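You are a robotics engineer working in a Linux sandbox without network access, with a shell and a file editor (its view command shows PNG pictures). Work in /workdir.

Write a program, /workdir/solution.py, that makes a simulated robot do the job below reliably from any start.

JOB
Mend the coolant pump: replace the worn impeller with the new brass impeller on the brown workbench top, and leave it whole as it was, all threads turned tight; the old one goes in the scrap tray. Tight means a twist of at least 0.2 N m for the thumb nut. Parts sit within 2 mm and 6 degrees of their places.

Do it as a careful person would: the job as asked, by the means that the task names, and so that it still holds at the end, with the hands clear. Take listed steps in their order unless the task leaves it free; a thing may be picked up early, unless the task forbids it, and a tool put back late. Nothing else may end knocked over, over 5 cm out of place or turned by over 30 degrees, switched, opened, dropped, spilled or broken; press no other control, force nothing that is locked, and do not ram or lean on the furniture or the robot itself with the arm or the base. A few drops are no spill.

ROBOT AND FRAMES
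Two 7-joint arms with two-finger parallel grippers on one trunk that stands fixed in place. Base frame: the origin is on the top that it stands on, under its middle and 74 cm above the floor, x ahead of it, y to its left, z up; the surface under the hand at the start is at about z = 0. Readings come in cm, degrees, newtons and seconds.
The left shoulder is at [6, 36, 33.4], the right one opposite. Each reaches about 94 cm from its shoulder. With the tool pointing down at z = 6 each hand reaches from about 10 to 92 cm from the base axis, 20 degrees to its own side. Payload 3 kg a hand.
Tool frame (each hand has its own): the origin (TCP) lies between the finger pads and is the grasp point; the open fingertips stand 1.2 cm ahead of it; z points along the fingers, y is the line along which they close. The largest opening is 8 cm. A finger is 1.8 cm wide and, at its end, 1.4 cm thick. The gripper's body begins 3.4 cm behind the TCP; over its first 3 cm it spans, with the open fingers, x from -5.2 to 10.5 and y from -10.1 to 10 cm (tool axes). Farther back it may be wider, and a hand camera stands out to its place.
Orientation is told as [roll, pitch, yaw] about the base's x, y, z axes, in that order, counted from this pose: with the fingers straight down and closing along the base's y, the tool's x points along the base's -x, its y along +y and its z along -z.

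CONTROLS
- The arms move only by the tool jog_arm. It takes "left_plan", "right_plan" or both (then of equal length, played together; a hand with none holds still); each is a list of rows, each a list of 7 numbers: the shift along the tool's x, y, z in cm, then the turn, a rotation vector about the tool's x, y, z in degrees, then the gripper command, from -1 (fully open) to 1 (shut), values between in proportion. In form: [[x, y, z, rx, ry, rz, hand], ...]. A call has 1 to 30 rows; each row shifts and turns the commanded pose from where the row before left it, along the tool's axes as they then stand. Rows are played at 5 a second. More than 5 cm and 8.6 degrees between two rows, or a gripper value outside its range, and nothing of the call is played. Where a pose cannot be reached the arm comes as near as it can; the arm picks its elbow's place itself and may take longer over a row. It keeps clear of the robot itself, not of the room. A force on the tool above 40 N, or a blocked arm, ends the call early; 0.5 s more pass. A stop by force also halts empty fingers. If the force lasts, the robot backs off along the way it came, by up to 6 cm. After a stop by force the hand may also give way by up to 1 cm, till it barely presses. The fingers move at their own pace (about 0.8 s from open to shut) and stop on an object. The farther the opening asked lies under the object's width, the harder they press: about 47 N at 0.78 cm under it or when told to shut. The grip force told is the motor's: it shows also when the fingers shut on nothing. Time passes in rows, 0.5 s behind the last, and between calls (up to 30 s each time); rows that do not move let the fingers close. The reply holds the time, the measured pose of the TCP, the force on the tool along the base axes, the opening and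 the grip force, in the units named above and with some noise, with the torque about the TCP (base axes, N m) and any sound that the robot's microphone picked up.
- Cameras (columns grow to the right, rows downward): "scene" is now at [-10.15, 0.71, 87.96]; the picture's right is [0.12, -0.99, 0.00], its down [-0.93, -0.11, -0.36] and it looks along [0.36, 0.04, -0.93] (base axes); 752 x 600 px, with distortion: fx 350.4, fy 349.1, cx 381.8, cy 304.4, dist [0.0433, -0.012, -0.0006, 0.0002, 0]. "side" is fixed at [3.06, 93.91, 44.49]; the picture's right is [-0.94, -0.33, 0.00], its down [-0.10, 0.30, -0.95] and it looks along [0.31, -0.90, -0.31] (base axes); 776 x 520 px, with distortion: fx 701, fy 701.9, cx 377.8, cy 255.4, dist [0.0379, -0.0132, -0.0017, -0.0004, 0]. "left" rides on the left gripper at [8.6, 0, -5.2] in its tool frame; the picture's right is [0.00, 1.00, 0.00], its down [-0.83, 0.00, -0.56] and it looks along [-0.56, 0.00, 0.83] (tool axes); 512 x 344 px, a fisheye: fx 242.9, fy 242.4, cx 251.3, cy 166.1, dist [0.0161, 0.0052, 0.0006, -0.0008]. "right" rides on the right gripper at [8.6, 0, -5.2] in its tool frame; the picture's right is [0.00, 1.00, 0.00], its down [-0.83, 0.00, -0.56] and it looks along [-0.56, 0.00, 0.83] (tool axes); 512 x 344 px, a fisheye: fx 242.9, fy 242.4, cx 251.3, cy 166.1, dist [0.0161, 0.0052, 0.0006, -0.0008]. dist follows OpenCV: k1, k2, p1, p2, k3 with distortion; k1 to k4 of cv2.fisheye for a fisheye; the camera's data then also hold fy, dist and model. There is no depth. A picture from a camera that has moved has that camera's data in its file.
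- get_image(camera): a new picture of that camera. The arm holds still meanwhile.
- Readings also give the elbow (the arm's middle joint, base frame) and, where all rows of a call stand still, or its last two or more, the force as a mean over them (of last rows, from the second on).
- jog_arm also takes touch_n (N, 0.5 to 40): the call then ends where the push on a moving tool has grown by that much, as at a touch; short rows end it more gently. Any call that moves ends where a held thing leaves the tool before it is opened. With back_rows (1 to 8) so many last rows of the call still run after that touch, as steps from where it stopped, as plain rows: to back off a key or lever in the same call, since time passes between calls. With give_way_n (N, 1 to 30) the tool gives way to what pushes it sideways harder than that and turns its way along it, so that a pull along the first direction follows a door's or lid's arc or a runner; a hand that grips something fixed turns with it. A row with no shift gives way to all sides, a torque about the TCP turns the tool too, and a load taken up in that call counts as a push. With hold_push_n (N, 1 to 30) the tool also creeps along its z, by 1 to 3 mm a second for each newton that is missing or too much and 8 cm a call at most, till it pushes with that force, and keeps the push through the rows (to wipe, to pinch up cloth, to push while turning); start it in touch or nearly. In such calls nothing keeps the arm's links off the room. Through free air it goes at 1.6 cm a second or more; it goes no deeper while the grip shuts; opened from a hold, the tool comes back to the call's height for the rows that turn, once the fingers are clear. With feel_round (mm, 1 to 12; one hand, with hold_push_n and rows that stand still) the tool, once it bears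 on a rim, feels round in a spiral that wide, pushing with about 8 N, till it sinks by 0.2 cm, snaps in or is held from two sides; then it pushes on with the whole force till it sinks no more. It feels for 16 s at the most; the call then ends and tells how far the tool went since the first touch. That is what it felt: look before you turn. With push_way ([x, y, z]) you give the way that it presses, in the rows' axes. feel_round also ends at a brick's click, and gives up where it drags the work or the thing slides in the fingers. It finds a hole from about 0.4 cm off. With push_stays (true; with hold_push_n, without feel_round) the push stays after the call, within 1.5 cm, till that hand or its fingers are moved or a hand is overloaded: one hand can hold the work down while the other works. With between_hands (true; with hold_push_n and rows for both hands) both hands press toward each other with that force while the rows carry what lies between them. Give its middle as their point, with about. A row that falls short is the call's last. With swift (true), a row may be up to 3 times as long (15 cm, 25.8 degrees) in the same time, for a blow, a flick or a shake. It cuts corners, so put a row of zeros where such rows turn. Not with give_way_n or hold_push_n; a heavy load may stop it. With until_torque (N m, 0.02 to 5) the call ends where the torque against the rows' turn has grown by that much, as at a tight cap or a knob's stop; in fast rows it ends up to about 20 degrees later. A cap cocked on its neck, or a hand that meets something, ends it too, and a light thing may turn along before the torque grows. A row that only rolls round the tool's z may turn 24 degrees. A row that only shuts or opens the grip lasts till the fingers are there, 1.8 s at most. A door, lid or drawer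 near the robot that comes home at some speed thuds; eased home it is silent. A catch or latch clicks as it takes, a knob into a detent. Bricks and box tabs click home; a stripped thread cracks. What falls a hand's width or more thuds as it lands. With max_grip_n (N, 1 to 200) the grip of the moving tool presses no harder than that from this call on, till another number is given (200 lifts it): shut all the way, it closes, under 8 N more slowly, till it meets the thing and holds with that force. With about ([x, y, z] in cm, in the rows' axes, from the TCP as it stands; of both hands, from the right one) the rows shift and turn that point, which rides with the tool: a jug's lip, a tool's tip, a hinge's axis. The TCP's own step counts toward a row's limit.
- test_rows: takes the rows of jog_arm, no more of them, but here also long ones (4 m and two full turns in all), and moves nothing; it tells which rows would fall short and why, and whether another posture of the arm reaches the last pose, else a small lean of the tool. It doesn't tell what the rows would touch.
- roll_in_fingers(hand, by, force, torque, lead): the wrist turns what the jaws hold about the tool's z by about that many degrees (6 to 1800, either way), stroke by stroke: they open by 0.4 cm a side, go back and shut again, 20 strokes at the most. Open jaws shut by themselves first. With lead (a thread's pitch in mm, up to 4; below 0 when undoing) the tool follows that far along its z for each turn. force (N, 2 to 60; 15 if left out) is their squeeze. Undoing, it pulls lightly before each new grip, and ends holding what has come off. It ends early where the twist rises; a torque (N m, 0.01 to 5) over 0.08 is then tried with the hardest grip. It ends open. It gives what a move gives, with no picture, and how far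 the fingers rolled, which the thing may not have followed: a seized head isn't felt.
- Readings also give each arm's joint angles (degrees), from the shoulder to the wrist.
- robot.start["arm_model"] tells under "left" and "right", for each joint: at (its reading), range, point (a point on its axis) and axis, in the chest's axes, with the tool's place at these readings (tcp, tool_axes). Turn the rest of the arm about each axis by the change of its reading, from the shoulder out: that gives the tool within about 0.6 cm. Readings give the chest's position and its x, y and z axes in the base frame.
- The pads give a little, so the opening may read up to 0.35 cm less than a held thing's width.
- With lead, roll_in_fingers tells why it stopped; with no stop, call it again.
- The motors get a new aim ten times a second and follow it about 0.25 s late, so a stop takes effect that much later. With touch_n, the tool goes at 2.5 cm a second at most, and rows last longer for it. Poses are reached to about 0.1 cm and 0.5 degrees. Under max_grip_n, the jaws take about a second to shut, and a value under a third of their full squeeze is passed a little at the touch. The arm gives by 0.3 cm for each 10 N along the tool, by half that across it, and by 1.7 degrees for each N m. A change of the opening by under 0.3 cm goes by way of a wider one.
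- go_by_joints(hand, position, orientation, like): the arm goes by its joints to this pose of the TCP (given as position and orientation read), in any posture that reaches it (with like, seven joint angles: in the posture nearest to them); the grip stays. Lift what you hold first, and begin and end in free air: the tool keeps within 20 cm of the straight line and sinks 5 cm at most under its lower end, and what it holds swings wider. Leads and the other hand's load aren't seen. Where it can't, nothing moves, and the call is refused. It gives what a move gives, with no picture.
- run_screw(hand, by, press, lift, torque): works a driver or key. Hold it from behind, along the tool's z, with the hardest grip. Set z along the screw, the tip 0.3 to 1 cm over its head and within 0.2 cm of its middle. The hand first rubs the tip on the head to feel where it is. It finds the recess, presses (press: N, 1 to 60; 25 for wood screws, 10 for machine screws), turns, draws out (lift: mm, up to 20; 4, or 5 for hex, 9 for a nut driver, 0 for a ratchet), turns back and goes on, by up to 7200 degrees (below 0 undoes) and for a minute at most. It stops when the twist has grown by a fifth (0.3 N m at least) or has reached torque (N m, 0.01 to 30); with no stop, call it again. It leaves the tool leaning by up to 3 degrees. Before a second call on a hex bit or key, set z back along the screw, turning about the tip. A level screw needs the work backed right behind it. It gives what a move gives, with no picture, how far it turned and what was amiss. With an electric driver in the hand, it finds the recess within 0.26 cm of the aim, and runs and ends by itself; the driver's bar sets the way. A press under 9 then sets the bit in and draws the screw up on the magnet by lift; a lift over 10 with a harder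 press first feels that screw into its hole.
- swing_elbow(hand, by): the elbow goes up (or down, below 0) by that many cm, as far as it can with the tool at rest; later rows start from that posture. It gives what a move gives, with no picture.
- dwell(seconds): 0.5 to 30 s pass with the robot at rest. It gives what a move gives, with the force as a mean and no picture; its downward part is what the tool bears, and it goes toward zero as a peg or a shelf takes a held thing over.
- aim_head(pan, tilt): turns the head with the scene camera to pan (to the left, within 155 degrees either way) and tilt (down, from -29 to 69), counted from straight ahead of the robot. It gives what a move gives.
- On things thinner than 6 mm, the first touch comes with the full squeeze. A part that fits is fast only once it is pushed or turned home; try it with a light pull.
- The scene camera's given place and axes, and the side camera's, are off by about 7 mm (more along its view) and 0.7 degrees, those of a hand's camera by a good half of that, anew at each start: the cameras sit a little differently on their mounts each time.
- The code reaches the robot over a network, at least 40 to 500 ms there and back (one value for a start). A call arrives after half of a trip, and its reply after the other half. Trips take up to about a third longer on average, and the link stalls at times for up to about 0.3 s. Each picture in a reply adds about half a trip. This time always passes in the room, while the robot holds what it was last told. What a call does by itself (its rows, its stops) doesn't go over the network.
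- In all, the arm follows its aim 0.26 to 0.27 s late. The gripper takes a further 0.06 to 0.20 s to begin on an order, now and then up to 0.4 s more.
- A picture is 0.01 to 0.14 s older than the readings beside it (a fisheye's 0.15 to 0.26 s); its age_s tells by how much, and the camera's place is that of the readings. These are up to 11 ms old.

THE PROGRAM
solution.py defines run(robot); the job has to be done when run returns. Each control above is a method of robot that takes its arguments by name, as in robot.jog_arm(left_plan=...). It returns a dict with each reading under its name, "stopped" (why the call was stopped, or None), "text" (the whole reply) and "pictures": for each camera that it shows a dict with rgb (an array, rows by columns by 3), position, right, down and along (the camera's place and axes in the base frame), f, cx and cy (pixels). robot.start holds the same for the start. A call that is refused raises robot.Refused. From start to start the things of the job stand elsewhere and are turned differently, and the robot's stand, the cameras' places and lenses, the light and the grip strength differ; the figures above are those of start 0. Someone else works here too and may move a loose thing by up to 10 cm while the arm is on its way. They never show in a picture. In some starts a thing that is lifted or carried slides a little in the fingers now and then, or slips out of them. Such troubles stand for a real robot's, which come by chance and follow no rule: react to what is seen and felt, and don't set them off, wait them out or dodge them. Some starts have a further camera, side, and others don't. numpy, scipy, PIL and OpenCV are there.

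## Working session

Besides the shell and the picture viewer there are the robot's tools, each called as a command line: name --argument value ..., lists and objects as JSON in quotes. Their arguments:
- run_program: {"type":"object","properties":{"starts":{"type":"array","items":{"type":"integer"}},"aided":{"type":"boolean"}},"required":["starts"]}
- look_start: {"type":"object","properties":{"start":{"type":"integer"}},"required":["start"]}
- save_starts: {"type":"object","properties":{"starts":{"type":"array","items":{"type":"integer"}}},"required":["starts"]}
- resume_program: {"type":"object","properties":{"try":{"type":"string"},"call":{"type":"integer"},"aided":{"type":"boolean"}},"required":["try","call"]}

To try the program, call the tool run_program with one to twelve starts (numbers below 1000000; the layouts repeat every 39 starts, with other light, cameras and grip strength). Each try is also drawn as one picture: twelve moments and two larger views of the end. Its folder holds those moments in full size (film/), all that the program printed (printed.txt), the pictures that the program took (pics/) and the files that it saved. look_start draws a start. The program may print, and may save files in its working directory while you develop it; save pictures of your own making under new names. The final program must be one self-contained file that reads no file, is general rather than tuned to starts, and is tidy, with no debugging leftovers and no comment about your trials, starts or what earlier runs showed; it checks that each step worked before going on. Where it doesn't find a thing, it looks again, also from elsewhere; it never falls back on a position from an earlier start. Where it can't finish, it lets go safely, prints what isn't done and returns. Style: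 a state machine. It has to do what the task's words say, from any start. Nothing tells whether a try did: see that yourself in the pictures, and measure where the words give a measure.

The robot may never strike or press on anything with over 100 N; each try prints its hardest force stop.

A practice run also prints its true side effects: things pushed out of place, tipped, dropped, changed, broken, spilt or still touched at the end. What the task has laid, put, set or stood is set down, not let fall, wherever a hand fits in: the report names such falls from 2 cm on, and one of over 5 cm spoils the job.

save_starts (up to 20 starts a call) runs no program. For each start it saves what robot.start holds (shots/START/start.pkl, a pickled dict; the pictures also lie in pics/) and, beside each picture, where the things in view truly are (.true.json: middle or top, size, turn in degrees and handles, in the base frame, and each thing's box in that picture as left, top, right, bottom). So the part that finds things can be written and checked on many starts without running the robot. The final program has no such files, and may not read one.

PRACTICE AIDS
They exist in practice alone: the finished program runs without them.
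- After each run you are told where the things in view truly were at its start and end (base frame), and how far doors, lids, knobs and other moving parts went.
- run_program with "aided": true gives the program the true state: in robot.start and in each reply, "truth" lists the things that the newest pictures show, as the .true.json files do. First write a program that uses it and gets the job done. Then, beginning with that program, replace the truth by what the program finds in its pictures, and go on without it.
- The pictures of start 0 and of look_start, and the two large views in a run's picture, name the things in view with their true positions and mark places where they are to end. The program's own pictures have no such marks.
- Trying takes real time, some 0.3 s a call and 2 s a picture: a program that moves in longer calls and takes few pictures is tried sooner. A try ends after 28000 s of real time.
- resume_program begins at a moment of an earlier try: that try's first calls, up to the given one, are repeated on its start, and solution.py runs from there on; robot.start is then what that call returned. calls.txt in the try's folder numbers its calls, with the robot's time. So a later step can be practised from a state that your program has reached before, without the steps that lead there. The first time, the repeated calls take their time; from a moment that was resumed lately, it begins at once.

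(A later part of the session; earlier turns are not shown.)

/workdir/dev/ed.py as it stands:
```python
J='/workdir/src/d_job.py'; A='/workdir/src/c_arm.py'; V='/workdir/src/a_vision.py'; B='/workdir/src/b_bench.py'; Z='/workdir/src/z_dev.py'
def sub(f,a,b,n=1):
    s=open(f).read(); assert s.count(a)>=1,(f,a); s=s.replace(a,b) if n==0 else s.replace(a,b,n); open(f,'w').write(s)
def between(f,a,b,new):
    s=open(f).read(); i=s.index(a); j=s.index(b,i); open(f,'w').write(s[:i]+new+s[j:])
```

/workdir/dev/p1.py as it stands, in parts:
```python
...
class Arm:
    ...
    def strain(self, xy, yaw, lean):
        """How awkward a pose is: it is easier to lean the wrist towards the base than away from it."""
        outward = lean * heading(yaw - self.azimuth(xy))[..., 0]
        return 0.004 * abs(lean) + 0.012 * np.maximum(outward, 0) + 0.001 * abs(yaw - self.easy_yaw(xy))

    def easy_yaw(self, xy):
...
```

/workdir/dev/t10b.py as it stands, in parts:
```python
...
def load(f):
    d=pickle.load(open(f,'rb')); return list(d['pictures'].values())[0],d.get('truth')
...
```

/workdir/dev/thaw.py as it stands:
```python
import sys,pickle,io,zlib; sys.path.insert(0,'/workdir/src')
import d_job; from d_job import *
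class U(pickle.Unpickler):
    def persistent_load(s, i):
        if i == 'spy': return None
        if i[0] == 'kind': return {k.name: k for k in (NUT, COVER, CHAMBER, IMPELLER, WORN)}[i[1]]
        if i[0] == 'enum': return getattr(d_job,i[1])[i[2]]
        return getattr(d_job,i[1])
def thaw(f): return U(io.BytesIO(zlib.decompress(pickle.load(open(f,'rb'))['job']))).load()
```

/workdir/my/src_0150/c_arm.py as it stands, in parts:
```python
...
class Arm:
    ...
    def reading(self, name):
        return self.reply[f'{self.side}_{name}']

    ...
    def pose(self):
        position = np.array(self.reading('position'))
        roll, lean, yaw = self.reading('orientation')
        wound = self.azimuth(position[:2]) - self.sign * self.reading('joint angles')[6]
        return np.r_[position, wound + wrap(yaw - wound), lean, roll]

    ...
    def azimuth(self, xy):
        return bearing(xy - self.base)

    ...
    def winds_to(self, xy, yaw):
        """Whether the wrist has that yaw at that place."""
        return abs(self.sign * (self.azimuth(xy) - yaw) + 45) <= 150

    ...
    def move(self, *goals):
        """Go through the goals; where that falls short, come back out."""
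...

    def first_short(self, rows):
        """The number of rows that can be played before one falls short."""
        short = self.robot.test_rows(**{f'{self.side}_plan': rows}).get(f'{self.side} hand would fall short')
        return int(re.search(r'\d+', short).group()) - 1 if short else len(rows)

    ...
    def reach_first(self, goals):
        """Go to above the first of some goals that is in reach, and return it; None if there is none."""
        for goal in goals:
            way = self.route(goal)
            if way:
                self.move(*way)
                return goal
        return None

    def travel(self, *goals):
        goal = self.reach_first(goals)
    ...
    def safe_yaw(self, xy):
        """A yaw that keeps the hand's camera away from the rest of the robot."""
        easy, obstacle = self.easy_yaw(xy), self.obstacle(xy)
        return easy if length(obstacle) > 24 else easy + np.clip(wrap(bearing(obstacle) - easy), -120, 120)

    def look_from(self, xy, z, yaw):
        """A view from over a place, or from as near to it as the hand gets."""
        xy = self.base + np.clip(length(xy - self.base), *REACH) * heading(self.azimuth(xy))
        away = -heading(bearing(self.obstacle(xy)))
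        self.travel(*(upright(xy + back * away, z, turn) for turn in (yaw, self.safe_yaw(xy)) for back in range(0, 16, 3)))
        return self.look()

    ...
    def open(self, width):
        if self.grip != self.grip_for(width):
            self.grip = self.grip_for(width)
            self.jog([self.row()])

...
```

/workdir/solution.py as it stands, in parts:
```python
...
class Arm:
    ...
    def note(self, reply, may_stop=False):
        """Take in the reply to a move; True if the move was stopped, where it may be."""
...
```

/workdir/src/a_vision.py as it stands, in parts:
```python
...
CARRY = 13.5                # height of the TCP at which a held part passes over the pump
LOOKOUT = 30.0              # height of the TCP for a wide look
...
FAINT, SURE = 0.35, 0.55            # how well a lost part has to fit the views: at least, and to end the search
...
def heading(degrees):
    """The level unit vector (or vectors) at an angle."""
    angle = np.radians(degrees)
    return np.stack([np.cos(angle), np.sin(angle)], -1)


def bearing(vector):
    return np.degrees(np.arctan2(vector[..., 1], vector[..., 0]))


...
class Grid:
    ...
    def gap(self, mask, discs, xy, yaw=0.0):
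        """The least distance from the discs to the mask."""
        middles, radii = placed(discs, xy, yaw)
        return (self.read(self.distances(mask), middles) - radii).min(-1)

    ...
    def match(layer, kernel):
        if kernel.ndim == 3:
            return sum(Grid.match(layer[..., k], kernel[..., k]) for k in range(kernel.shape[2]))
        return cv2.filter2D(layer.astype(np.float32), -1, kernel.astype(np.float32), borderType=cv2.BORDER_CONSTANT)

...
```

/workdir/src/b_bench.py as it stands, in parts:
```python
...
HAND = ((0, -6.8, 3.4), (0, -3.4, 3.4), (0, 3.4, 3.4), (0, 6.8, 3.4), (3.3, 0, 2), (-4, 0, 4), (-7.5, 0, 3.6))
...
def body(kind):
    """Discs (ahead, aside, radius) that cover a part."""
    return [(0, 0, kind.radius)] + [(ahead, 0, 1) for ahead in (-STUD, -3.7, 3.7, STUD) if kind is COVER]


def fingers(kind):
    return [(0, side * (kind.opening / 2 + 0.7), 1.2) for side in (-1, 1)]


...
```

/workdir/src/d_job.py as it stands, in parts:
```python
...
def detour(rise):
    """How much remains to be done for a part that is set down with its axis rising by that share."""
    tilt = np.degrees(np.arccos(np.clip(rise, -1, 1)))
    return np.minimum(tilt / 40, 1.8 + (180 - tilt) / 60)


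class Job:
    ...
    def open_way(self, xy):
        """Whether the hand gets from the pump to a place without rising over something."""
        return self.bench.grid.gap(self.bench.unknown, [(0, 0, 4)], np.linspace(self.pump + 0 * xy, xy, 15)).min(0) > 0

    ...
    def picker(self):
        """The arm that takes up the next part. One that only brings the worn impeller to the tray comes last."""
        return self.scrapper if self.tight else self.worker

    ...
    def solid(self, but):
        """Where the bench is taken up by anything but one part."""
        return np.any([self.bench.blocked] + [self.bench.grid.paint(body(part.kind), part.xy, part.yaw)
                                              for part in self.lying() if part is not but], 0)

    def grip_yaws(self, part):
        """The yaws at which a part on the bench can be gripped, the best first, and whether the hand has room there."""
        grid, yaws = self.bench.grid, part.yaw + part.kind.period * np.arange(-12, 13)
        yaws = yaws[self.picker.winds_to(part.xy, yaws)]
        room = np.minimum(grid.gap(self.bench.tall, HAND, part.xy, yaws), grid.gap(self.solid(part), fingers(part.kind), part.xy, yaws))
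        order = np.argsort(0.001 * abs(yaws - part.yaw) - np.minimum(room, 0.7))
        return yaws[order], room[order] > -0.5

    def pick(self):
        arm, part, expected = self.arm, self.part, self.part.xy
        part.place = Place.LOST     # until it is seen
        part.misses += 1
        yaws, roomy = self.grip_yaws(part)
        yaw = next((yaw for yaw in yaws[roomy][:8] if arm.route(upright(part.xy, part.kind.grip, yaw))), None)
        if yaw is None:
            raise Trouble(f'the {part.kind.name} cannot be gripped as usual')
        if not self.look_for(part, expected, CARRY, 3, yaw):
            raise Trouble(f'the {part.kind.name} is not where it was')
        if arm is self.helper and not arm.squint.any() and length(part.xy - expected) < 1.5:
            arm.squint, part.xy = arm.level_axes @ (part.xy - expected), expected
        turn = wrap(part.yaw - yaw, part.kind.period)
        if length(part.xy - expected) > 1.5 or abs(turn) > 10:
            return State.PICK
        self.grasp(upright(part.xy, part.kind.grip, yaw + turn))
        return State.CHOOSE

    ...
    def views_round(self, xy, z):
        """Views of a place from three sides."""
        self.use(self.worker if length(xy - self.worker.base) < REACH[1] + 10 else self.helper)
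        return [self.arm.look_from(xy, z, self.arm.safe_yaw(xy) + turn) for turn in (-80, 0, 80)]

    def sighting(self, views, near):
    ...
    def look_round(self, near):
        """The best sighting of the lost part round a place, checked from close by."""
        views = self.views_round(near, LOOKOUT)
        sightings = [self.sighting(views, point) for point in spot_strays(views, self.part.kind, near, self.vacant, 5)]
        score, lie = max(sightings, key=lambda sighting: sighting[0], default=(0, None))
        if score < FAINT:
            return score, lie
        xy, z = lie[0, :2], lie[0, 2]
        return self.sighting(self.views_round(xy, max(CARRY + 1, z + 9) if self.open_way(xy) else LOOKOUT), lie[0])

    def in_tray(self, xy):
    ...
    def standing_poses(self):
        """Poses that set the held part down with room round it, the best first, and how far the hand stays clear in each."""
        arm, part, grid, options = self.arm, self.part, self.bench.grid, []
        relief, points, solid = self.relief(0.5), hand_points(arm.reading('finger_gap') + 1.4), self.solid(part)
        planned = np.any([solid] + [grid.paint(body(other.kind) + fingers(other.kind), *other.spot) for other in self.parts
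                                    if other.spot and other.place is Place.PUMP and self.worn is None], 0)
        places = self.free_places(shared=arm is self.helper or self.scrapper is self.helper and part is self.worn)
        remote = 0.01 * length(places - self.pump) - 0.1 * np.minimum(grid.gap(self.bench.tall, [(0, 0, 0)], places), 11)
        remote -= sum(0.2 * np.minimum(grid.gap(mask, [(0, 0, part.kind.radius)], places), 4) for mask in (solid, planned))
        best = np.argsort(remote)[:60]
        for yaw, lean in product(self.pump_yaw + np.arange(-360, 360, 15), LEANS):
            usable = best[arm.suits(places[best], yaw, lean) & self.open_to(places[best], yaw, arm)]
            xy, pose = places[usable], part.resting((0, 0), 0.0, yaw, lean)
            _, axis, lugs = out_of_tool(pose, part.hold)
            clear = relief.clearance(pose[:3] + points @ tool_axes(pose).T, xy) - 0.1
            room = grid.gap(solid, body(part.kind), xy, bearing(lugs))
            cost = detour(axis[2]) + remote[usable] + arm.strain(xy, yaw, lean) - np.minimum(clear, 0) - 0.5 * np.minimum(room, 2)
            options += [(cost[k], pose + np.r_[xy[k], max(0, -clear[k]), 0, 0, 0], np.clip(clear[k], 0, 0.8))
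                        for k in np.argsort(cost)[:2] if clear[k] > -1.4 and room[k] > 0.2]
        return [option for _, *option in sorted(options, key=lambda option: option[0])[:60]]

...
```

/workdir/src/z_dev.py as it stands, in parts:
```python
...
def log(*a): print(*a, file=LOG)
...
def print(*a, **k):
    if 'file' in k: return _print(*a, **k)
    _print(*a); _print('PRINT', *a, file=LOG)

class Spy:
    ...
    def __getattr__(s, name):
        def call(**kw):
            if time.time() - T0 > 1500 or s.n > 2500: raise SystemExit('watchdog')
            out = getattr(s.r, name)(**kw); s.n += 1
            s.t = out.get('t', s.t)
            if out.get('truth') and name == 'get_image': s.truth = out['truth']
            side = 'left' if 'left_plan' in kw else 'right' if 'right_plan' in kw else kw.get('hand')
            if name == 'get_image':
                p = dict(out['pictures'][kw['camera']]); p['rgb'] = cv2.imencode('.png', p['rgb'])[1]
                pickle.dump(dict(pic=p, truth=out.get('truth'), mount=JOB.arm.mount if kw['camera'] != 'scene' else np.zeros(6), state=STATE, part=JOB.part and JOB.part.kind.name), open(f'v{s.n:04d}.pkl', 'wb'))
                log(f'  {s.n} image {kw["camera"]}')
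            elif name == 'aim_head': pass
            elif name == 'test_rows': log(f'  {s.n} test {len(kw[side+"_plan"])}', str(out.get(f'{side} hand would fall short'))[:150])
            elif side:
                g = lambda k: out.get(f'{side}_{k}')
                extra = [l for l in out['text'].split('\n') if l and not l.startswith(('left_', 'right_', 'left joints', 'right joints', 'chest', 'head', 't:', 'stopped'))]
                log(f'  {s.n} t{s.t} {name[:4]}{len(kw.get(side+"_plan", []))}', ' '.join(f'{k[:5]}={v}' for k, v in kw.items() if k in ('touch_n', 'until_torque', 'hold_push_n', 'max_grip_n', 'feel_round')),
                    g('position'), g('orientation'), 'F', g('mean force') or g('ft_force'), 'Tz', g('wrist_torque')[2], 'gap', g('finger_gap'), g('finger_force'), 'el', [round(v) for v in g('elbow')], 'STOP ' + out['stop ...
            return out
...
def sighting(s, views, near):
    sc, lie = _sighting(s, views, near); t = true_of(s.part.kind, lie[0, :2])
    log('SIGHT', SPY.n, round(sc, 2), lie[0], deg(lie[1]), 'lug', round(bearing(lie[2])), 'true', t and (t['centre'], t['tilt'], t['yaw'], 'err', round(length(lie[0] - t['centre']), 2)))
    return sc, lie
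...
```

```bash
cd /workdir; cat dev/kin.py | head -60; grep -n "HAND_OVER" -A14 runs/032_start5/log.txt | head -50 | cut -c1-220; grep -n "no way" -B3 runs/032_start5/log.txt | cut -c1-400 | head
```

```text
import numpy as np, pickle
from scipy.spatial.transform import Rotation as Rot
from scipy.optimize import least_squares
R0=np.diag([-1.,1,-1])
class Kin:
    def __init__(s,start,hand):
        m=start['arm_model'][hand]
        s.at=np.array(m['at']); s.rng=np.array(m['range'])
        s.pt=np.array(m['point'])+[0,0,33.4]; s.ax=np.array(m['axis']); s.ax/=np.linalg.norm(s.ax,axis=1)[:,None]
        s.tcp=np.array(m['tcp'])+[0,0,33.4]; s.R=np.array(m['tool_axes']).T
    def fk(s,q):
        R=np.eye(3); t=np.zeros(3); pts=[]
        for i in range(7):
            pts.append(R@s.pt[i]+t)
            Ri=Rot.from_rotvec(s.ax[i]*np.radians(q[i]-s.at[i])).as_matrix()
            t=t+R@(s.pt[i]-Ri@s.pt[i]); R=R@Ri
        return R@s.tcp+t,R@s.R,np.array(pts)
    def ik(s,p,R,q0,w=0.002):
        def f(q):
            a,b,_=s.fk(q)
            return np.r_[a-p,30*Rot.from_matrix(b@R.T).as_rotvec(),w*(q-q0)]
        r=least_squares(f,np.clip(q0,s.rng[:,0]+1,s.rng[:,1]-1),bounds=(s.rng[:,0],s.rng[:,1]))
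        return r.x,np.linalg.norm(r.fun[:6])
if __name__=='__main__':
    np.set_printoptions(precision=1,suppress=True)
    st=pickle.load(open('shots/0/start.pkl','rb'))
    k=Kin(st,'right')
    for z in (1,8,15,22):
      for r in (14,16,18,20,22,25,30,70,75,80,83):
        q,e=k.ik(np.array([6+r,-36,z]),R0,np.array([0,0,0,130,0,50,0.]))
        print(z,r,q,round(e,2))
349:== HAND_OVER chamber call 292 t 604.6 cpu 61
350-  293 test 4 None
351-  294 t609.6 jog_20  [24.53, -11.47, 41.98] [0.0, -0.1, -98.9] F [0.7, -0.5, -1.1] Tz 0.01 gap 5.79 44.1 el [35, 33, 49]  
352-  295 t612.4 go_b0  [8.13, -71.92, 45.0] [0.0, 0.2, -86.8] F [0.3, 0.3, 0.7] Tz 0.04 gap 8.0 0.0 el [4, -24, 64]  
353-  296 t614.7 go_b0  [36.14, -55.75, 45.0] [0.0, 0.0, -33.3] F [0.3, -0.2, 0.5] Tz -0.07 gap 8.0 0.0 el [-4, -28, 64]  
354-PRINT hand_over: it found no way there; nothing moved
355:== HAND_OVER chamber call 296 t 614.7 cpu 61
356-  297 t619.3 go_b0  [24.33, -11.37, 45.01] [0.0, -0.2, -68.5] F [0.0, 0.1, 0.1] Tz -0.02 gap 5.79 44.0 el [6, 34, 66]  
357-  298 t624.1 go_b0  [41.99, -0.01, 45.0] [89.8, 44.8, 179.6] F [0.9, 0.3, -0.7] Tz 0.0 gap 5.79 43.2 el [3, 37, 66]  
358-  299 t626.6 go_b0  [39.83, -23.65, 44.97] [0.0, -0.1, 20.2] F [-0.5, -0.3, 0.1] Tz -0.01 gap 8.0 0.0 el [-5, -40, 64]  
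359-  300 t629.7 go_b0  [41.95, -13.29, 44.99] [89.7, 45.1, -0.1] F [0.5, -0.7, 0.2] Tz 0.0 gap 8.0 0.1 el [-1, -38, 65]  
360-  301 t630.7 jog_1  [41.94, -13.27, 44.98] [89.6, 45.0, -0.2] F [-0.03, -0.13, 0.24] Tz -0.02 gap 8.0 0.1 el [-1, -38, 65]  
361-  302 t631.7 jog_1  [42.0, -0.01, 45.0] [89.7, 44.9, 179.5] F [-0.3, 0.26, -1.07] Tz -0.01 gap 5.79 43.3 el [3, 37, 66]  
362-  303 t633.4 jog_5  [41.96, -5.67, 44.97] [89.6, 45.0, -0.1] F [-1.0, 0.2, 0.2] Tz -0.01 gap 8.0 0.0 el [1, -37, 66]  
363-  304 t637.2 jog_15 touch=4 [41.93, -1.39, 44.97] [89.5, 45.1, -0.2] F [-0.1, 0.2, 0.1] Tz -0.03 gap 8.0 0.0 el [2, -36, 66]  
364-  305 t638.9 jog_1 max_g=60 [41.93, -1.42, 44.97] [90.1, 45.1, 0.3] F [0.11, -0.19, 0.28] Tz 0.05 gap 5.9 43.6 el [2, -36, 66]  
365-  306 t640.1 jog_1  [41.98, 0.0, 44.98] [90.3, 44.9, -179.8] F [-0.06, 0.19, -0.27] Tz -0.02 gap 7.36 0.0 el [3, 37, 66]  
366-TAKE right [41.93 -1.42 44.97  0.3  45.1  90.1 ] [-0.02  0.    0.65] [ 0.01 -0.01 -1.  ] 5.9
367-  307 t642.8 jog_10  [41.89, 9.96, 44.94] [90.3, 44.9, -179.7] F [-1.1, 0.1, -0.8] Tz 0.01 gap 7.36 0.1 el [0, 39, 66]  
368-  308 t646.1 go_b0  [39.88, 23.72, 45.0] [0.0, 0.1, -19.9] F [-0.2, 0.7, 0.1] Tz -0.02 gap 7.36 0.1 el [-5, 40, 64]  
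369-  309 t647.1 go_b0  [39.87, 23.71, 45.02] [-0.1, 0.0, -20.0] F [0.9, 0.2, 0.9] Tz 0.01 gap 7.36 0.1 el [-5, 40, 64]  
351-  294 t609.6 jog_20  [24.53, -11.47, 41.98] [0.0, -0.1, -98.9] F [0.7, -0.5, -1.1] Tz 0.01 gap 5.79 44.1 el [35, 33, 49]  
352-  295 t612.4 go_b0  [8.13, -71.92, 45.0] [0.0, 0.2, -86.8] F [0.3, 0.3, 0.7] Tz 0.04 gap 8.0 0.0 el [4, -24, 64]  
353-  296 t614.7 go_b0  [36.14, -55.75, 45.0] [0.0, 0.0, -33.3] F [0.3, -0.2, 0.5] Tz -0.07 gap 8.0 0.0 el [-4, -28, 64]  
354:PRINT hand_over: it found no way there; nothing moved
```

```bash
cd /workdir; cat > dev/t24.py <<'E'
import re,glob,pickle,numpy as np
st=pickle.load(open('shots/0/start.pkl','rb')); print(st['arm_model']['left']['range'],st['arm_model']['right']['range'])
P=[]
for f in sorted(glob.glob('runs/02[2-9]_*/log.txt')+glob.glob('runs/03*_*/log.txt')):
    if f.endswith('start0/log.txt'): continue
    state=''
    for l in open(f):
        if l.startswith('=='): state=l.split()[1]
        m=re.match(r'\s+(\d+) t[\d.]+ jog_.*?\[([^\]]*)\] \[([^\]]*)\].* el \[([^\]]*)\]',l)
        if not m: continue
        p,o,e=(np.array(eval(m.group(k))) for k in (2,3,4))
        if abs(o[0])>10 or e[1]<-15 or abs(o[1])>5: continue
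        b=np.array([6,36]); az=np.degrees(np.arctan2(*(p[:2]-b)[::-1])); r=np.linalg.norm(p[:2]-b)
        n=np.array([-np.sin(np.radians(az)),np.cos(np.radians(az))]); off=(e[:2]-b)@n
        w=(o[2]-az+45+180)%360-180
        P.append((w,off,r,p[2],(e[0]+e[1])/2**.5,f,int(m.group(1)),state))
A=np.array([p[:5] for p in P])
for lo in range(-180,180,15):
    s=(A[:,0]>=lo)&(A[:,0]<lo+15)
    if s.any(): print(lo,s.sum(),np.percentile(A[s,1],[0,5,50,95,100]).round(1),A[s,4].max().round())
seen=set()
for p in sorted(P,key=lambda p:-abs(p[1])):
    if p[5] not in seen and abs(p[1])>12: seen.add(p[5]); print(np.round(p[:5]),p[5:])
E
python dev/t24.py; sed -n 300,349p runs/032_start5/log.txt | cut -c1-200
```

```text
[[-164.0, 164.0], [-99.0, 99.0], [-164.0, 164.0], [6.0, 174.0], [-164.0, 164.0], [-33.0, 179.0], [-209.0, 119.0]] [[-164.0, 164.0], [-99.0, 99.0], [-164.0, 164.0], [6.0, 174.0], [-164.0, 164.0], [-33.0, 179.0], [-209.0, 119.0]]
-180 37 [ 2.5  3.1  6.  30.8 31.5] 49.0
-165 8 [-3.9 -3.9 -2.1 30.1 30.1] 52.0
-150 606 [-5.8 -3.5 12.9 19.2 31.9] 61.0
-135 109 [-8.4 -4.3  5.  20.1 31.3] 54.0
-120 47 [-2.6  0.4  9.4 20.8 27. ] 41.0
-105 101 [-10.4  -9.   -0.3  18.4  27.1] 45.0
-90 280 [-11.4  -5.6   3.   25.7  30.5] 51.0
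-75 642 [-24.9 -10.1   4.7  27.4  31.5] 62.0
-60 202 [-10.   -7.9   3.7  11.9  31.4] 60.0
-45 114 [-10.8  -7.5   5.4  15.8  21.7] 41.0
-30 182 [-9.8 -0.8  7.7 23.  27.5] 49.0
-15 938 [-30.8 -15.1   4.9  25.4  30.5] 49.0
0 1159 [-31.7 -14.1   1.9  22.2  31.1] 61.0
15 1399 [-21.4 -11.7   2.8  23.7  30.5] 59.0
30 527 [-24.9 -14.3   3.1  19.6  28.1] 55.0
45 358 [-24.9 -18.9   1.7  17.5  27.8] 55.0
60 314 [-28.   -9.8   1.5  23.5  29. ] 57.0
75 295 [-15.6  -8.7   2.5   9.2  10. ] 39.0
90 535 [-28.7 -23.4   1.9  25.7  30.3] 59.0
105 177 [-12.9 -12.2   1.4  12.6  26.2] 42.0
120 98 [-13.2 -11.4   2.    4.7   5.5] 37.0
135 1113 [-20.7 -17.2   0.4   4.6   8.2] 38.0
150 11 [-19.1 -18.9   0.   24.6  25. ] 48.0
165 8 [21.  21.  24.4 28.7 28.7] 42.0
[-140.   32.   34.   14.   61.] ('runs/029_start11/log.txt', 363, 'LIFT_OFF')
[  3. -32.  30.  13.   4.] ('runs/022_start2/log.txt', 46, 'JUGGLE')
[-167.   31.   44.   15.   49.] ('runs/029_start13/log.txt', 388, 'LIFT_OFF')
[-129.   31.   36.   14.   54.] ('runs/029_start2/log.txt', 140, 'UNSCREW')
[-65.  30.  47.  29.  56.] ('runs/029_start12/log.txt', 214, 'LIFT_OFF')
[-65.  30.  45.  29.  57.] ('runs/029_start22/log.txt', 390, 'LIFT_OFF')
[15. 30. 52. 15. 57.] ('runs/032_start5/log.txt', 276, 'SEARCH')
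[-65.  29.  45.  29.  59.] ('runs/029_start6/log.txt', 166, 'UNSCREW')
[ 8. 29. 41.  2. 57.] ('runs/024_start7/log.txt', 309, 'PICK')
[176.  29.  51.  24.  36.] ('runs/029_start20/log.txt', 421, 'LIFT_OFF')
[ 95. -29.  43.  29.   1.] ('runs/029_start17/log.txt', 464, 'LIFT_OFF')
[ 73. -28.  45.   3.  -7.] ('runs/024_start21/log.txt', 469, 'PICK')
[-65.  27.  53.  30.  54.] ('runs/032_start11/log.txt', 231, 'SEARCH')
[-78.  27.  40.   4.  49.] ('runs/024_start4/log.txt', 274, 'PICK')
[ 95. -26.  43.  24.   4.] ('runs/029_start19/log.txt', 410, 'LIFT_OFF')
[25. 25. 50. 46. 59.] ('runs/023_start31/log.txt', 84, 'CHANGE_ARMS')
[16. 25. 53. 11. 45.] ('runs/024_start38/log.txt', 202, 'GIVE_UP')
[15. 25. 53. 42. 47.] ('runs/024_start15/log.txt', 161, 'PARK')
[ 95. -24.  50.  29.   5.] ('runs/029_start7/log.txt', 371, 'LIFT_OFF')
[-141.   23.   60.   10.   42.] ('runs/028_start5/log.txt', 122, 'UNSCREW')
[15. 23. 43. 42. 49.] ('runs/023_start7/log.txt', 112, 'FINISH')
[ 95. -23.  54.  29.   7.] ('runs/027_start5/log.txt', 88, 'UNSCREW')
[-91.  23.  47.  30.  45.] ('runs/023_start13/log.txt', 124, 'SEARCH')
[ 95. -22.  46.  29.   8.] ('runs/027_start12/log.txt', 91, 'UNSCREW')
[16. 21. 51. 42. 46.] ('runs/023_start11/log.txt', 102, 'FINISH')
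[-122.   21.   39.   30.   50.] ('runs/032_start4/log.txt', 273, 'SEARCH')
[ 95. -20.  45.  29.   9.] ('runs/027_start13/log.txt', 89, 'UNSCREW')
[15. 19. 52. 42. 44.] ('runs/023_start14/log.txt', 95, 'FINISH')
[ 95. -19.  38.  29.  11.] ('runs/027_start6/log.txt', 90, 'UNSCREW')
[ 60. -18.  59.   3.   6.] ('runs/022_start13/log.txt', 103, 'PARK')
[ 95. -18.  52.  29.  11.] ('runs/027_start18/log.txt', 88, 'UNSCREW')
[ 95. -18.  40.  29.  12.] ('runs/027_start20/log.txt', 89, 'UNSCREW')
[-141.   17.   60.   10.   37.] ('runs/031_start21/log.txt', 358, 'RUN_DOWN')
[ 45. -17.  47.  29.  13.] ('runs/027_start17/log.txt', 81, 'UNSCREW')
[15. 17. 50. 42. 43.] ('runs/023_start28/log.txt', 103, 'FINISH')
[ 95. -16.  39.  29.  13.] ('runs/027_start11/log.txt', 84, 'UNSCREW')
[15. 16. 45. 30. 45.] ('runs/022_start31/log.txt', 31, 'MAP')
[-125.   16.   46.    4.   33.] ('runs/031_start29/log.txt', 254, 'PICK')
[-141.   15.   54.   10.   35.] ('runs/024_start13/log.txt', 62, 'UNSCREW')
[-11.  15.  58.   4.  32.] ('runs/024_start36/log.txt', 267, 'FIT')
[-113.   15.   69.   23.   41.] ('runs/022_start30/log.txt', 97, 'SCRAP')
[-142.   15.   50.   10.   38.] ('runs/027_start14/log.txt', 55, 'UNSCREW')
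[-141.   15.   50.   10.   38.] ('runs/024_start6/log.txt', 58, 'UNSCREW')
[-141.   15.   55.   10.   36.] ('runs/027_start19/log.txt', 60, 'UNSCREW')
[15. 14. 50. 42. 41.] ('runs/023_start25/log.txt', 88, 'FINISH')
[-70.  13.  46.   3.  31.] ('runs/023_start29/log.txt', 66, 'PICK')
[135. -13.  42.   1.  21.] ('runs/030_start17/log.txt', 230, 'MAP')
[-142.   13.   56.   10.   34.] ('runs/031_start4/log.txt', 345, 'RUN_DOWN')
[-149.   13.   58.   10.   31.] ('runs/024_start29/log.txt', 67, 'UNSCREW')
  255 t524.4 jog_16  [40.97, -10.13, 21.03] [-0.6, -64.8, -51.8] F [-0.8, -0.3, -0.6] Tz -0.01 gap 5.77 44.1 el [36, 48, 39]  
  256 t526.3 jog_4  [40.97, -10.13, 21.02] [-0.6, -64.8, -51.9] F [0.06, -0.16, -0.45] Tz 0.01 gap 7.98 0.1 el [36, 48, 39]  heard: thud
  257 t530.3 jog_16  [41.0, -10.12, 21.03] [-0.1, 0.3, -52.7] F [0.0, 0.2, -0.1] Tz 0.0 gap 7.98 0.1 el [36, 37, 46]  
  258 t531.9 jog_1  [40.99, -10.13, 21.02] [-0.1, 0.2, -52.7] F [0.05, 0.17, -0.09] Tz 0.03 gap 0.01 33.7 el [36, 37, 46]  
DROP chamber 10 21 [13.53  4.82]
PRINT park: injected
== SEARCH chamber call 258 t 531.9 cpu 45
  259 test 5 None
  260 t537.9 jog_25  [34.15, -12.51, 29.9] [0.0, -0.1, -169.8] F [0.2, 0.5, -0.2] Tz 0.02 gap 0.01 32.9 el [37, 35, 44]  
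  261 t538.8 jog_1  [34.15, -12.5, 29.91] [0.0, -0.1, -169.7] F [0.1, -0.12, -0.26] Tz 0.0 gap 0.01 33.1 el [37, 35, 44]  
  262 image left
  263 test 3 None
  264 t542.9 jog_14  [34.27, -12.57, 29.98] [0.3, 0.1, -89.9] F [0.0, 0.6, 0.9] Tz -0.02 gap 0.01 33.1 el [35, 35, 49]  
  265 t543.9 jog_1  [34.27, -12.58, 29.98] [0.3, 0.1, -89.9] F [-0.09, 0.3, 0.08] Tz -0.02 gap 0.01 32.5 el [35, 35, 49]  
  266 image left
  267 test 4 None
  268 t548.3 jog_15  [34.26, -12.46, 30.06] [0.0, 0.2, -9.6] F [-0.3, 0.4, 0.6] Tz 0.0 gap 0.01 32.8 el [32, 35, 53]  
  269 t549.3 jog_1  [34.26, -12.47, 30.06] [0.0, 0.2, -9.7] F [-0.02, 0.08, 0.04] Tz 0.02 gap 0.01 32.4 el [32, 35, 53]  
  270 image left
SIGHT 270 1.19 [37.63 -4.94  1.26] 180 lug 180 true ([37.6, -5.0, 1.6], 171, 100.0, 'err', np.float64(0.34))
SIGHT 270 0.13 [17.4  -0.46  2.16] 20 lug 0 true ([16.9, 0.2, 1.3], 0, -38.0, 'err', np.float64(1.2))
SIGHT 270 0.58 [ 27.36 -14.58   2.7 ] 20 lug 63 true ([37.6, -5.0, 1.6], 171, 100.0, 'err', np.float64(14.07))
SIGHT 270 0.06 [ 30.51 -11.81   3.52] 100 lug 93 true ([37.6, -5.0, 1.6], 171, 100.0, 'err', np.float64(10.02))
SIGHT 270 -0.04 [ 51.16 -16.01   2.78] 130 lug -180 true ([37.6, -5.0, 1.6], 171, 100.0, 'err', np.float64(17.51))
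  271 test 6 None
  272 t569.0 jog_30  [37.73, -5.1, 14.45] [0.2, -0.1, -162.4] F [0.2, -0.4, 0.7] Tz 0.04 gap 0.01 32.8 el [38, 43, 37]  
  273 t570.0 jog_1  [37.72, -5.09, 14.46] [0.2, -0.1, -162.3] F [0.1, -0.28, 0.18] Tz 0.0 gap 0.01 33.3 el [38, 43, 37]  
  274 image left
  275 test 3 None
  276 t574.2 jog_14  [37.6, -4.97, 14.58] [0.3, -0.1, -82.5] F [-0.2, -0.7, -0.5] Tz -0.03 gap 0.01 33.0 el [38, 43, 39]  
  277 t575.2 jog_1  [37.6, -4.97, 14.58] [0.3, -0.1, -82.5] F [0.1, -0.22, 0.06] Tz 0.02 gap 0.01 32.3 el [38, 43, 39]  
  278 image left
  279 test 4 None
  280 t579.6 jog_15  [37.62, -4.9, 14.55] [0.1, 0.1, -2.1] F [-0.2, 0.3, -0.5] Tz 0.01 gap 0.01 32.7 el [37, 43, 41]  
  281 t580.7 jog_1  [37.62, -4.9, 14.55] [0.1, 0.1, -2.1] F [0.07, -0.18, 0.22] Tz 0.06 gap 0.01 32.9 el [37, 43, 41]  
  282 image left
SIGHT 282 1.48 [37.63 -4.94  1.8 ] 180 lug 180 true ([37.6, -5.0, 1.6], 171, 100.0, 'err', np.float64(0.21))
== RETRIEVE chamber call 282 t 580.7 cpu 60
  283 test 3 None
  284 t586.7 jog_9  [37.59, -4.78, 13.29] [0.0, 0.2, -35.1] F [0.2, -0.1, 0.0] Tz 0.02 gap 0.01 32.7 el [37, 43, 39]  
  285 t588.5 jog_1  [37.59, -4.77, 13.3] [-0.1, 0.2, -35.0] F [-0.06, -0.13, 0.01] Tz 0.02 gap 7.91 0.0 el [37, 43, 39]  
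  286 t592.8 jog_18 touch=4 [37.58, -5.37, 4.82] [0.1, -0.2, -34.6] F [-0.2, 0.2, -0.1] Tz 0.05 gap 7.91 0.1 el [38, 41, 36]  
  287 t593.9 jog_1  [37.67, -5.01, 4.64] [0.0, -0.1, -34.8] F [0.5, -0.5, 0.2] Tz 0.01 gap 7.91 0.0 el [38, 41, 36]  
  288 t594.8 jog_1  [37.66, -5.03, 4.64] [0.0, 0.0, -34.7] F [0.4, -0.2, 0.7] Tz -0.04 gap 7.91 0.1 el [38, 41, 36]  
  289 t595.8 jog_1  [37.59, -4.9, 4.64] [0.0, -0.1, -34.7] F [-0.7, -0.5, -0.6] Tz 0.05 gap 7.91 0.0 el [38, 42, 36]  
  290 t598.1 jog_8 touch=4 [37.68, -4.9, 2.55] [0.0, 0.0, -35.2] F [0.2, -0.8, 0.0] Tz 0.0 gap 7.91 0.1 el [38, 41, 35]  
  291 t600.0 jog_1 max_g=60 [37.68, -4.89, 2.56] [0.0, 0.0, -35.2] F [-0.1, 0.09, 0.21] Tz 0.0 gap 5.79 43.7 el [38, 41, 35]  
TAKE left [ 37.68  -4.89   2.56 -35.2    0.     0.  ] [0.01 0.   0.76] [-0.  0.  1.] 5.79
  292 t604.6 jog_19  [37.69, -4.93, 13.57] [0.1, 0.0, -35.2] F [-0.1, -1.4, -1.0] Tz 0.0 gap 5.79 43.6 el [37, 42, 41]  
== HAND_OVER chamber call 292 t 604.6 cpu 61
```

```bash
cd /workdir/dev; (timeout 1200 python t22.py > /tmp/t22_all.txt 2>&1 &); cd ..; grep -h "^SIGHT\|^== SEARCH" runs/032_start11/log.txt | cut -c1-150 | sed 's/np.float64//' | awk '/^==/{print;next} $3>0.25' | head -70
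```

```text
== SEARCH thumb nut call 74 t 148.4 cpu 2
SIGHT 86 0.52 [ 27.34 -21.17   7.83] 0 lug 0 true ([27.5, -20.2, 8.7], 0, -90.0, 'err', (1.31))
SIGHT 86 0.33 [ 27.29 -19.27   9.67] 0 lug 0 true ([27.5, -20.2, 8.7], 0, -90.0, 'err', (1.36))
SIGHT 117 0.72 [32.73 13.51  0.68] 180 lug 180 true ([32.8, 13.4, 0.8], 180, 85.0, 'err', (0.17))
SIGHT 129 1.16 [32.81 13.43  0.77] 180 lug 180 true ([32.8, 13.4, 0.8], 180, 85.0, 'err', (0.04))
== SEARCH thumb nut call 161 t 333.7 cpu 34
SIGHT 180 0.71 [19.55  7.81  0.77] 0 lug 0 true ([19.5, 7.7, 0.8], 0, -145.0, 'err', (0.12))
SIGHT 192 1.02 [19.55  7.72  0.93] 0 lug 0 true ([19.5, 7.7, 0.8], 0, -145.0, 'err', (0.14))
== SEARCH thumb nut call 229 t 499.0 cpu 48
SIGHT 241 0.32 [45.97 -7.29  1.27] 90 lug -80 true ([45.9, -7.3, 1.3], 90, 101.0, 'err', (0.08))
SIGHT 259 0.4 [45.81 -7.37  1.27] 90 lug -80 true ([45.9, -7.3, 1.3], 90, 101.0, 'err', (0.12))
SIGHT 271 0.31 [45.81 -7.37  1.27] 90 lug -80 true ([45.9, -7.3, 1.3], 90, 101.0, 'err', (0.12))
SIGHT 283 0.3 [ 33.2  -14.01   2.2 ] 130 lug 180 true ([45.9, -7.3, 1.3], 90, 101.0, 'err', (14.39))
SIGHT 295 0.28 [46.03 -7.36  1.27] 90 lug -90 true ([45.9, -7.3, 1.3], 90, 101.0, 'err', (0.15))
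== SEARCH thumb nut call 339 t 745.3 cpu 136
SIGHT 369 0.33 [45.81 -7.36  1.27] 90 lug -80 true ([45.9, -7.3, 1.3], 90, 101.0, 'err', (0.11))
SIGHT 381 0.27 [46.03 -7.36  1.35] 90 lug -90 true ([45.9, -7.3, 1.3], 90, 101.0, 'err', (0.15))
SIGHT 393 0.29 [45.91 -7.33  1.43] 90 lug -90 true ([45.9, -7.3, 1.3], 90, 101.0, 'err', (0.14))
SIGHT 393 0.32 [ 33.11 -14.01   2.2 ] 130 lug 72 true ([45.9, -7.3, 1.3], 90, 101.0, 'err', (14.47))
== SEARCH thumb nut call 461 t 973.2 cpu 224
SIGHT 491 0.28 [45.81 -7.37  1.27] 90 lug -80 true ([45.9, -7.3, 1.3], 90, 101.0, 'err', (0.12))
SIGHT 503 0.27 [46.16 -7.33  1.18] 60 lug 0 true ([45.9, -7.3, 1.3], 90, 101.0, 'err', (0.29))
SIGHT 503 0.32 [ 33.11 -14.01   2.2 ] 130 lug 180 true ([45.9, -7.3, 1.3], 90, 101.0, 'err', (14.47))
SIGHT 515 0.27 [45.95 -7.38  1.35] 90 lug -90 true ([45.9, -7.3, 1.3], 90, 101.0, 'err', (0.1))
SIGHT 515 0.26 [ 33.03 -14.07   2.28] 130 lug 81 true ([45.9, -7.3, 1.3], 90, 101.0, 'err', (14.58))
SIGHT 527 0.26 [45.8  -7.26  1.18] 90 lug -80 true ([45.9, -7.3, 1.3], 90, 101.0, 'err', (0.16))
SIGHT 539 0.26 [45.82 -7.23  1.52] 100 lug -179 true ([45.9, -7.3, 1.3], 90, 101.0, 'err', (0.24))
== SEARCH thumb nut call 561 t 1198.7 cpu 307
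SIGHT 573 0.33 [46.13 -7.2   1.18] 60 lug 0 true ([45.9, -7.3, 1.3], 90, 101.0, 'err', (0.28))
SIGHT 591 0.27 [45.73 -7.37  1.27] 90 lug -80 true ([45.9, -7.3, 1.3], 90, 101.0, 'err', (0.19))
SIGHT 603 0.31 [ 33.2  -14.01   2.2 ] 130 lug 180 true ([45.9, -7.3, 1.3], 90, 101.0, 'err', (14.39))
SIGHT 627 0.28 [45.79 -7.42  1.35] 80 lug -1 true ([45.9, -7.3, 1.3], 90, 101.0, 'err', (0.17))
== SEARCH thumb nut call 683 t 1423.6 cpu 393
```

```bash
cd /workdir/dev; cp -r ../src ../my/src_0400; cat > /tmp/e1.py <<'E'
from ed import *
sub(A,'''            if way:
                self.move(*way)
                return goal
''','''            if way:
                self.move(*way)
                self.raise_elbow()
                return goal
''')
sub(A,'''    def first_short(self, rows):''','''    def raise_elbow(self):
        """Bring an elbow that has swung far out back over the arm."""
        aside = (self.reading('elbow')[:2] - self.base) @ heading(self.azimuth(self.pose[:2]) + 90)
        if abs(aside) > 18:
            self.note(self.robot.swing_elbow(hand=self.side, by=30))

    def first_short(self, rows):''')
sub(A,'''        return 0.004 * abs(lean) + 0.012 * np.maximum(outward, 0) + 0.001 * abs(yaw - self.easy_yaw(xy))
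''','''        wound = abs(yaw - self.easy_yaw(xy))
        return 0.004 * abs(lean) + 0.012 * np.maximum(outward, 0) + 0.001 * wound + 0.01 * np.maximum(wound - 120, 0)
''')
sub(J,'''        return [self.arm.look_from(xy, z, self.arm.safe_yaw(xy) + turn) for turn in (-80, 0, 80)]
''','''        easy = self.arm.easy_yaw(xy)
        yaw = np.clip(self.arm.safe_yaw(xy), easy - 35, easy + 35)
        return [self.arm.look_from(xy, z, yaw + turn) for turn in (-80, 0, 80)]
''')
sub(J,'''        if score < FAINT:
            return score, lie
        xy, z = lie[0, :2], lie[0, 2]
        return self.sighting(self.views_round(xy, max(CARRY + 1, z + 9) if self.open_way(xy) else LOOKOUT), lie[0])
''','''        if score > FAINT:
            xy, z = lie[0, :2], lie[0, 2]
            with suppress(Trouble):
                return self.sighting(self.views_round(xy, max(CARRY + 1, z + 9) if self.open_way(xy) else LOOKOUT), lie[0])
        return score, lie
''')
between(J,'''    def grip_yaws(self, part):''','''    def pick(self):''','''    def grip_room(self, part, solid, xy, yaws):
        """How much room the hand has to grip a part on the bench as usual."""
        grid = self.bench.grid
        room = np.minimum(grid.gap(self.bench.tall, HAND, xy, yaws), grid.gap(solid, fingers(part.kind), xy, yaws))
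        return np.where(self.picker.winds_to(xy, yaws), room, -np.inf)

    def grip_yaws(self, part):
        """The yaws at which a part on the bench can be gripped, the best first, and whether the hand has room there."""
        yaws = part.yaw + part.kind.period * np.arange(-12, 13)
        room = self.grip_room(part, self.solid(part), part.xy, yaws)
        order = np.argsort(0.001 * abs(yaws - part.yaw) - np.minimum(room, 0.7))
        return yaws[order], room[order] > -0.5

''')
sub(J,'''            room = grid.gap(solid, body(part.kind), xy, bearing(lugs))
            cost = detour(axis[2]) + remote[usable] + arm.strain(xy, yaw, lean) - np.minimum(clear, 0) - 0.5 * np.minimum(room, 2)
''','''            room = grid.gap(solid, body(part.kind), xy, bearing(lugs))
            next_grip = self.grip_room(part, solid, xy[:, None], bearing(lugs) + part.kind.period * np.arange(-6, 7)).max(1)
            cost = detour(axis[2]) + remote[usable] + arm.strain(xy, yaw, lean)
            cost -= np.minimum(clear, 0) + 0.5 * np.minimum(room, 2) + 0.6 * np.clip(next_grip, -1, 1.5)
''')
sub(Z,'''g('finger_force'), 'el',''','''g('finger_force'), 'el',''')
E
python /tmp/e1.py; sleep 240; cat /tmp/t22_all.txt | cut -c1-250
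```

```text
0 thumb  t180 z0.8 *0.81(180) . *0.11(160) . . | wide 0.82(180) e0.2 grip z1.4 lean0 w2.7+2.2 a[-0.  0.  1.] PASS set [12. 12.] z1.8 lean0 give0.5 ->0 15/1/1s
1 thumb  t180 z0.8 *0.86(180) . . 0.50[6. 1. 2.]130 . | wide 0.88(180) e0.1 grip z1.4 lean0 w2.7+2.2 a[-0.  0.  1.] PASS set [12. 12.] z1.8 lean0 give0.5 ->0 14/1/1s
2 cover t0 z1.3 . . *0.92(0) . . | wide 0.97(0) e0.1 lug2 grip z1.6 lean0 w5.7+2.2 a[ 0.  0. -1.] set [-15.  -0.] z1.7 lean0 give0.4 ->0 14/1/1s
3 chambe t180 z1.3 *1.40(180) . . . . | low 1.71(180) e0.1 grip z1.9 lean10 w5.7+2.2 a[-0.2  0.   1. ] PASS set [ 9. 16.] z1.8 lean0 give0.5 ->0 14/1/1s
4 impell t12 z1.3 *1.38(10) . *0.49(10) . . | low 1.41(10) e0.1 grip z2.6 lean0 w1.9+2.2 a[-0.2 -0.  -1. ] set [-14.   0.] z2.3 lean-10 give0.8 ->1 14/1/1s
5 chambe t160 z2.1 *1.04(160) 0.39[-11.  22.   3.]70 . 0.45[-11.  22.   3.]180 . | wide 1.08(160) e0.1 grip z2.8 lean10 w5.7+2.2 a[-0.5  0.   0.9] set [-16.  -0.] z2.0 lean30 give0.4 ->178 14/1/1s
6 worn i t0 z0.9 . . . . 0.41[3. 6. 2.]80 | low 0.79(0) e0.2 grip z2.4 lean0 w1.9+2.2 a[ 0.  0. -1.] set [-14.  -0.] z2.2 lean0 give0.8 ->0 14/1/1s
8 thumb  t0 z1.4 *0.92(0) *0.44(140) . . 0.34[6. 1. 2.]130 | low 1.02(0) e0.1 grip z2.5 lean-20 w2.6+2.2 a[-0.3  0.  -0.9] set [-14.   0.] z1.9 lean-20 give0.4 ->0 14/1/1s
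9 cover t12 z2.2 *0.82(20) . . . . | low 0.84(10) e0.1 lug-0 grip z2.6 lean0 w5.7+2.2 a[ 0.2 -0.  -1. ] set [-16.  -0.] z1.8 lean10 give0.4 ->1 14/1/1s
10 chambe t180 z1.3 *1.00(170) . . . 0.33[ 16. -11.   3.]70 | low 1.60(180) e0.1 grip z1.9 lean0 w5.7+2.2 a[-0.  0.  1.] PASS set [-0. 18.] z1.8 lean0 give0.5 ->0 14/1/1s
11 impell t0 z0.9 *1.24(0) 0.37[ 8. 18.  2.]40 . . . | low 1.32(0) e0.1 grip z2.1 lean0 w1.9+2.2 a[ 0.  0. -1.] set [-6. 19.] z2.2 lean0 give0.8 ->0 15/1/1s
12 thumb  t180 z0.8 *0.75(180) . . . 0.44[-0. -6.  8.]0 | wide 0.76(180) e0.2 NO GRIP
13 thumb  t180 z0.8 *0.76(180) . . . . | wide 0.76(180) e0.1 grip z1.4 lean0 w2.7+2.2 a[-0.  0.  1.] PASS set [ 9. 15.] z1.8 lean0 give0.5 ->0 15/1/1s
14 cover t10 z1.8 . . *0.86(0) . . | low 0.98(0) e0.1 lug-1 grip z2.1 lean0 w5.7+2.2 a[ 0.  0. -1.] set [-15.   6.] z1.7 lean0 give0.4 ->0 15/1/1s
15 chambe t71 z6.4 *0.22(100) . . . . | low 0.57(110) e0.4 grip z7.2 lean-30 w5.7+2.2 a[ 1.   0.1 -0.2] set [-16.   6.] z2.7 lean50 give0.8 ->30 15/1/1s
16 thumb  t180 z0.8 *0.90(180) 0.41[ 0. -4.  9.]0 0.35[6. 1. 2.]130 . . | low 1.25(180) e0.1 grip z1.4 lean0 w2.7+2.2 a[-0.  0.  1.] PASS set [ 4. 18.] z1.8 lean0 give0.5 ->0 14/1/1s
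17 thumb  t180 z0.8 . . *0.04(180) . . | wide 0.04(180) e0.2 grip z1.3 lean0 w2.7+2.2 a[0. 0. 1.] PASS set [ 4. 18.] z1.8 lean0 give0.5 ->0 14/1/1s
18 cover t180 z1.3 *0.56(180) . . . . | wide 0.54(180) e0.1 lug1 grip z2.7 lean0 w5.7+2.2 a[-0.  0.  1.] PASS set [ 4. 18.] z1.7 lean0 give0.4 ->0 14/1/1s
19 chambe t0 z1.3 . 0.36[ 3. -9.  3.]60 0.36[25.  5.  3.]80 . . | low 1.45(0) e0.1 grip z2.0 lean40 w5.7+2.2 a[ 0.6  0.  -0.8] set [ 4. 18.] z2.0 lean40 give0.4 ->0 14/1/1s
20 impell t180 z0.9 *1.90(180) 0.67[-12.  20.   2.]10 *1.26(170) . . | low 1.84(180) e0.1 grip z2.0 lean0 w4.7+2.2 a[0. 0. 1.] PASS set [ 4. 18.] z2.2 lean0 give0.8 ->0 15/1/1s
21 chambe t6 z1.6 *1.44(0) 0.63[1. 0. 3.]20 . . . | low 1.51(0) e0.1 grip z2.2 lean0 w5.7+2.2 a[ 0.  0. -1.] set [ 4. 18.] z1.8 lean0 give0.5 ->0 15/1/1s
22 worn i t0 z0.9 0.31[-3.  7.  2.]100 0.56[3. 6. 2.]110 . . 0.56[4. 6. 2.]110 | low 1.04(0) e0.2 grip z2.1 lean0 w1.9+2.2 a[ 0.  0. -1.] set [ 4. 18.] z2.2 lean0 give0.8 ->0 15/1/1s
23 thumb  t0 z0.8 *0.86(0) . . *0.12(150) . | low 1.08(0) e0.1 grip z1.7 lean0 w2.6+2.2 a[ 0.  0. -1.] set [13. -6.] z1.8 lean0 give0.5 ->0 14/1/1s
24 cover t0 z1.3 . . *0.87(0) . . | low 1.05(0) e0.1 lug-1 grip z1.6 lean0 w5.7+2.2 a[ 0.  0. -1.] set [-0. 21.] z1.7 lean0 give0.4 ->0 14/1/1s
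25 chambe t180 z1.3 *1.15(180) . . . . | low 1.69(180) e0.1 grip z1.9 lean0 w5.7+2.2 a[-0.  0.  1.] PASS set [ 6. 17.] z1.8 lean0 give0.5 ->0 13/1/1s
26 impell t0 z1.5 *1.41(0) . *0.37(30) *0.50(140) 0.30[-6.  2.  6.]100 | low 1.26(0) e0.1 grip z2.7 lean0 w1.9+2.2 a[ 0.  0. -1.] set [-2. 18.] z2.2 lean0 give0.8 ->0 14/1/1s
27 chambe t10 z2.3 *1.39(0) . 0.57[ 1. -0.  3.]30 . 0.52[-7.  3.  5.]160 | low 1.61(0) e0.7 grip z2.7 lean-20 w5.7+2.2 a[-0.3  0.  -0.9] set [-2. 18.] z2.2 lean-20 give0.7 ->0 13/1/1s
28 worn i t180 z0.9 0.30[-4.  6.  3.]110 0.32[3. 6. 2.]110 . . . | low 0.88(170) e0.2 grip z2.3 lean0 w4.7+2.2 a[0.2 0.  1. ] PASS set [-2. 18.] z2.2 lean0 give0.8 ->0 13/1/1s
29 thumb  t180 z0.8 *0.77(180) 0.40[-0. -6.  8.]0 . . . | wide 0.77(180) e0.2 grip z1.4 lean0 w2.7+2.2 a[-0.  0.  1.] PASS set [ 9. 15.] z1.8 lean0 give0.5 ->0 14/1/1s
30 thumb  t0 z1.4 *0.82(0) . . . . | low 1.02(0) e0.1 grip z2.4 lean-10 w2.6+2.2 a[-0.2  0.  -1. ] set [ 6. 17.] z1.8 lean-10 give0.4 ->0 15/1/1s
31 cover t0 z1.3 . . *0.84(0) . . | low 1.03(0) e0.1 lug-0 grip z1.6 lean0 w5.7+2.2 a[ 0.  0. -1.] set [-0. 18.] z1.7 lean0 give0.4 ->0 14/1/1s
32 chambe t169 z1.7 *0.59(170) *0.17(170) . . . | low 1.54(170) e0.1 grip z2.5 lean0 w5.7+2.2 a[-0.2  0.1  1. ] PASS set [-5. 17.] z1.8 lean0 give0.5 ->0 15/1/1s
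33 impell t9 z1.2 *1.26(0) 0.68[-14.   8.   2.]10 *0.91(0) 0.58[-7. -4.  2.]50 . | low 1.43(0) e0.2 grip z2.7 lean0 w1.9+2.2 a[ 0.  0. -1.] set [ 6. 17.] z2.2 lean0 give0.8 ->0 14/1/1s
34 chambe t180 z1.3 *1.25(180) 0.70[-8.  0.  3.]170 . 0.31[-1.  0.  3.]20 . | low 1.62(180) e0.1 grip z1.9 lean0 w5.7+2.2 a[0. 0. 1.] PASS set [-5. 17.] z1.8 lean0 give0.5 ->0 15/1/1s
35 worn i t124 z1.8 0.34[4. 5. 2.]90 . . 0.35[-8. -0.  3.]180 *0.11(110) | low 0.22(120) e0.0 grip z2.7 lean0 w4.7+2.2 a[0.8 0.2 0.5] set [ 9. 16.] z2.6 lean50 give0.4 ->71 15/1/1s
36 thumb  t180 z0.8 0.97[17. 16.  1.]180 *-0.14(180) . . . | low 1.20(180) e0.1 NO GRIPTraceback (most recent call last):
  File "/tmp/e1.py", line 1, in <module>
    from ed import *
ModuleNotFoundError: No module named 'ed'
```

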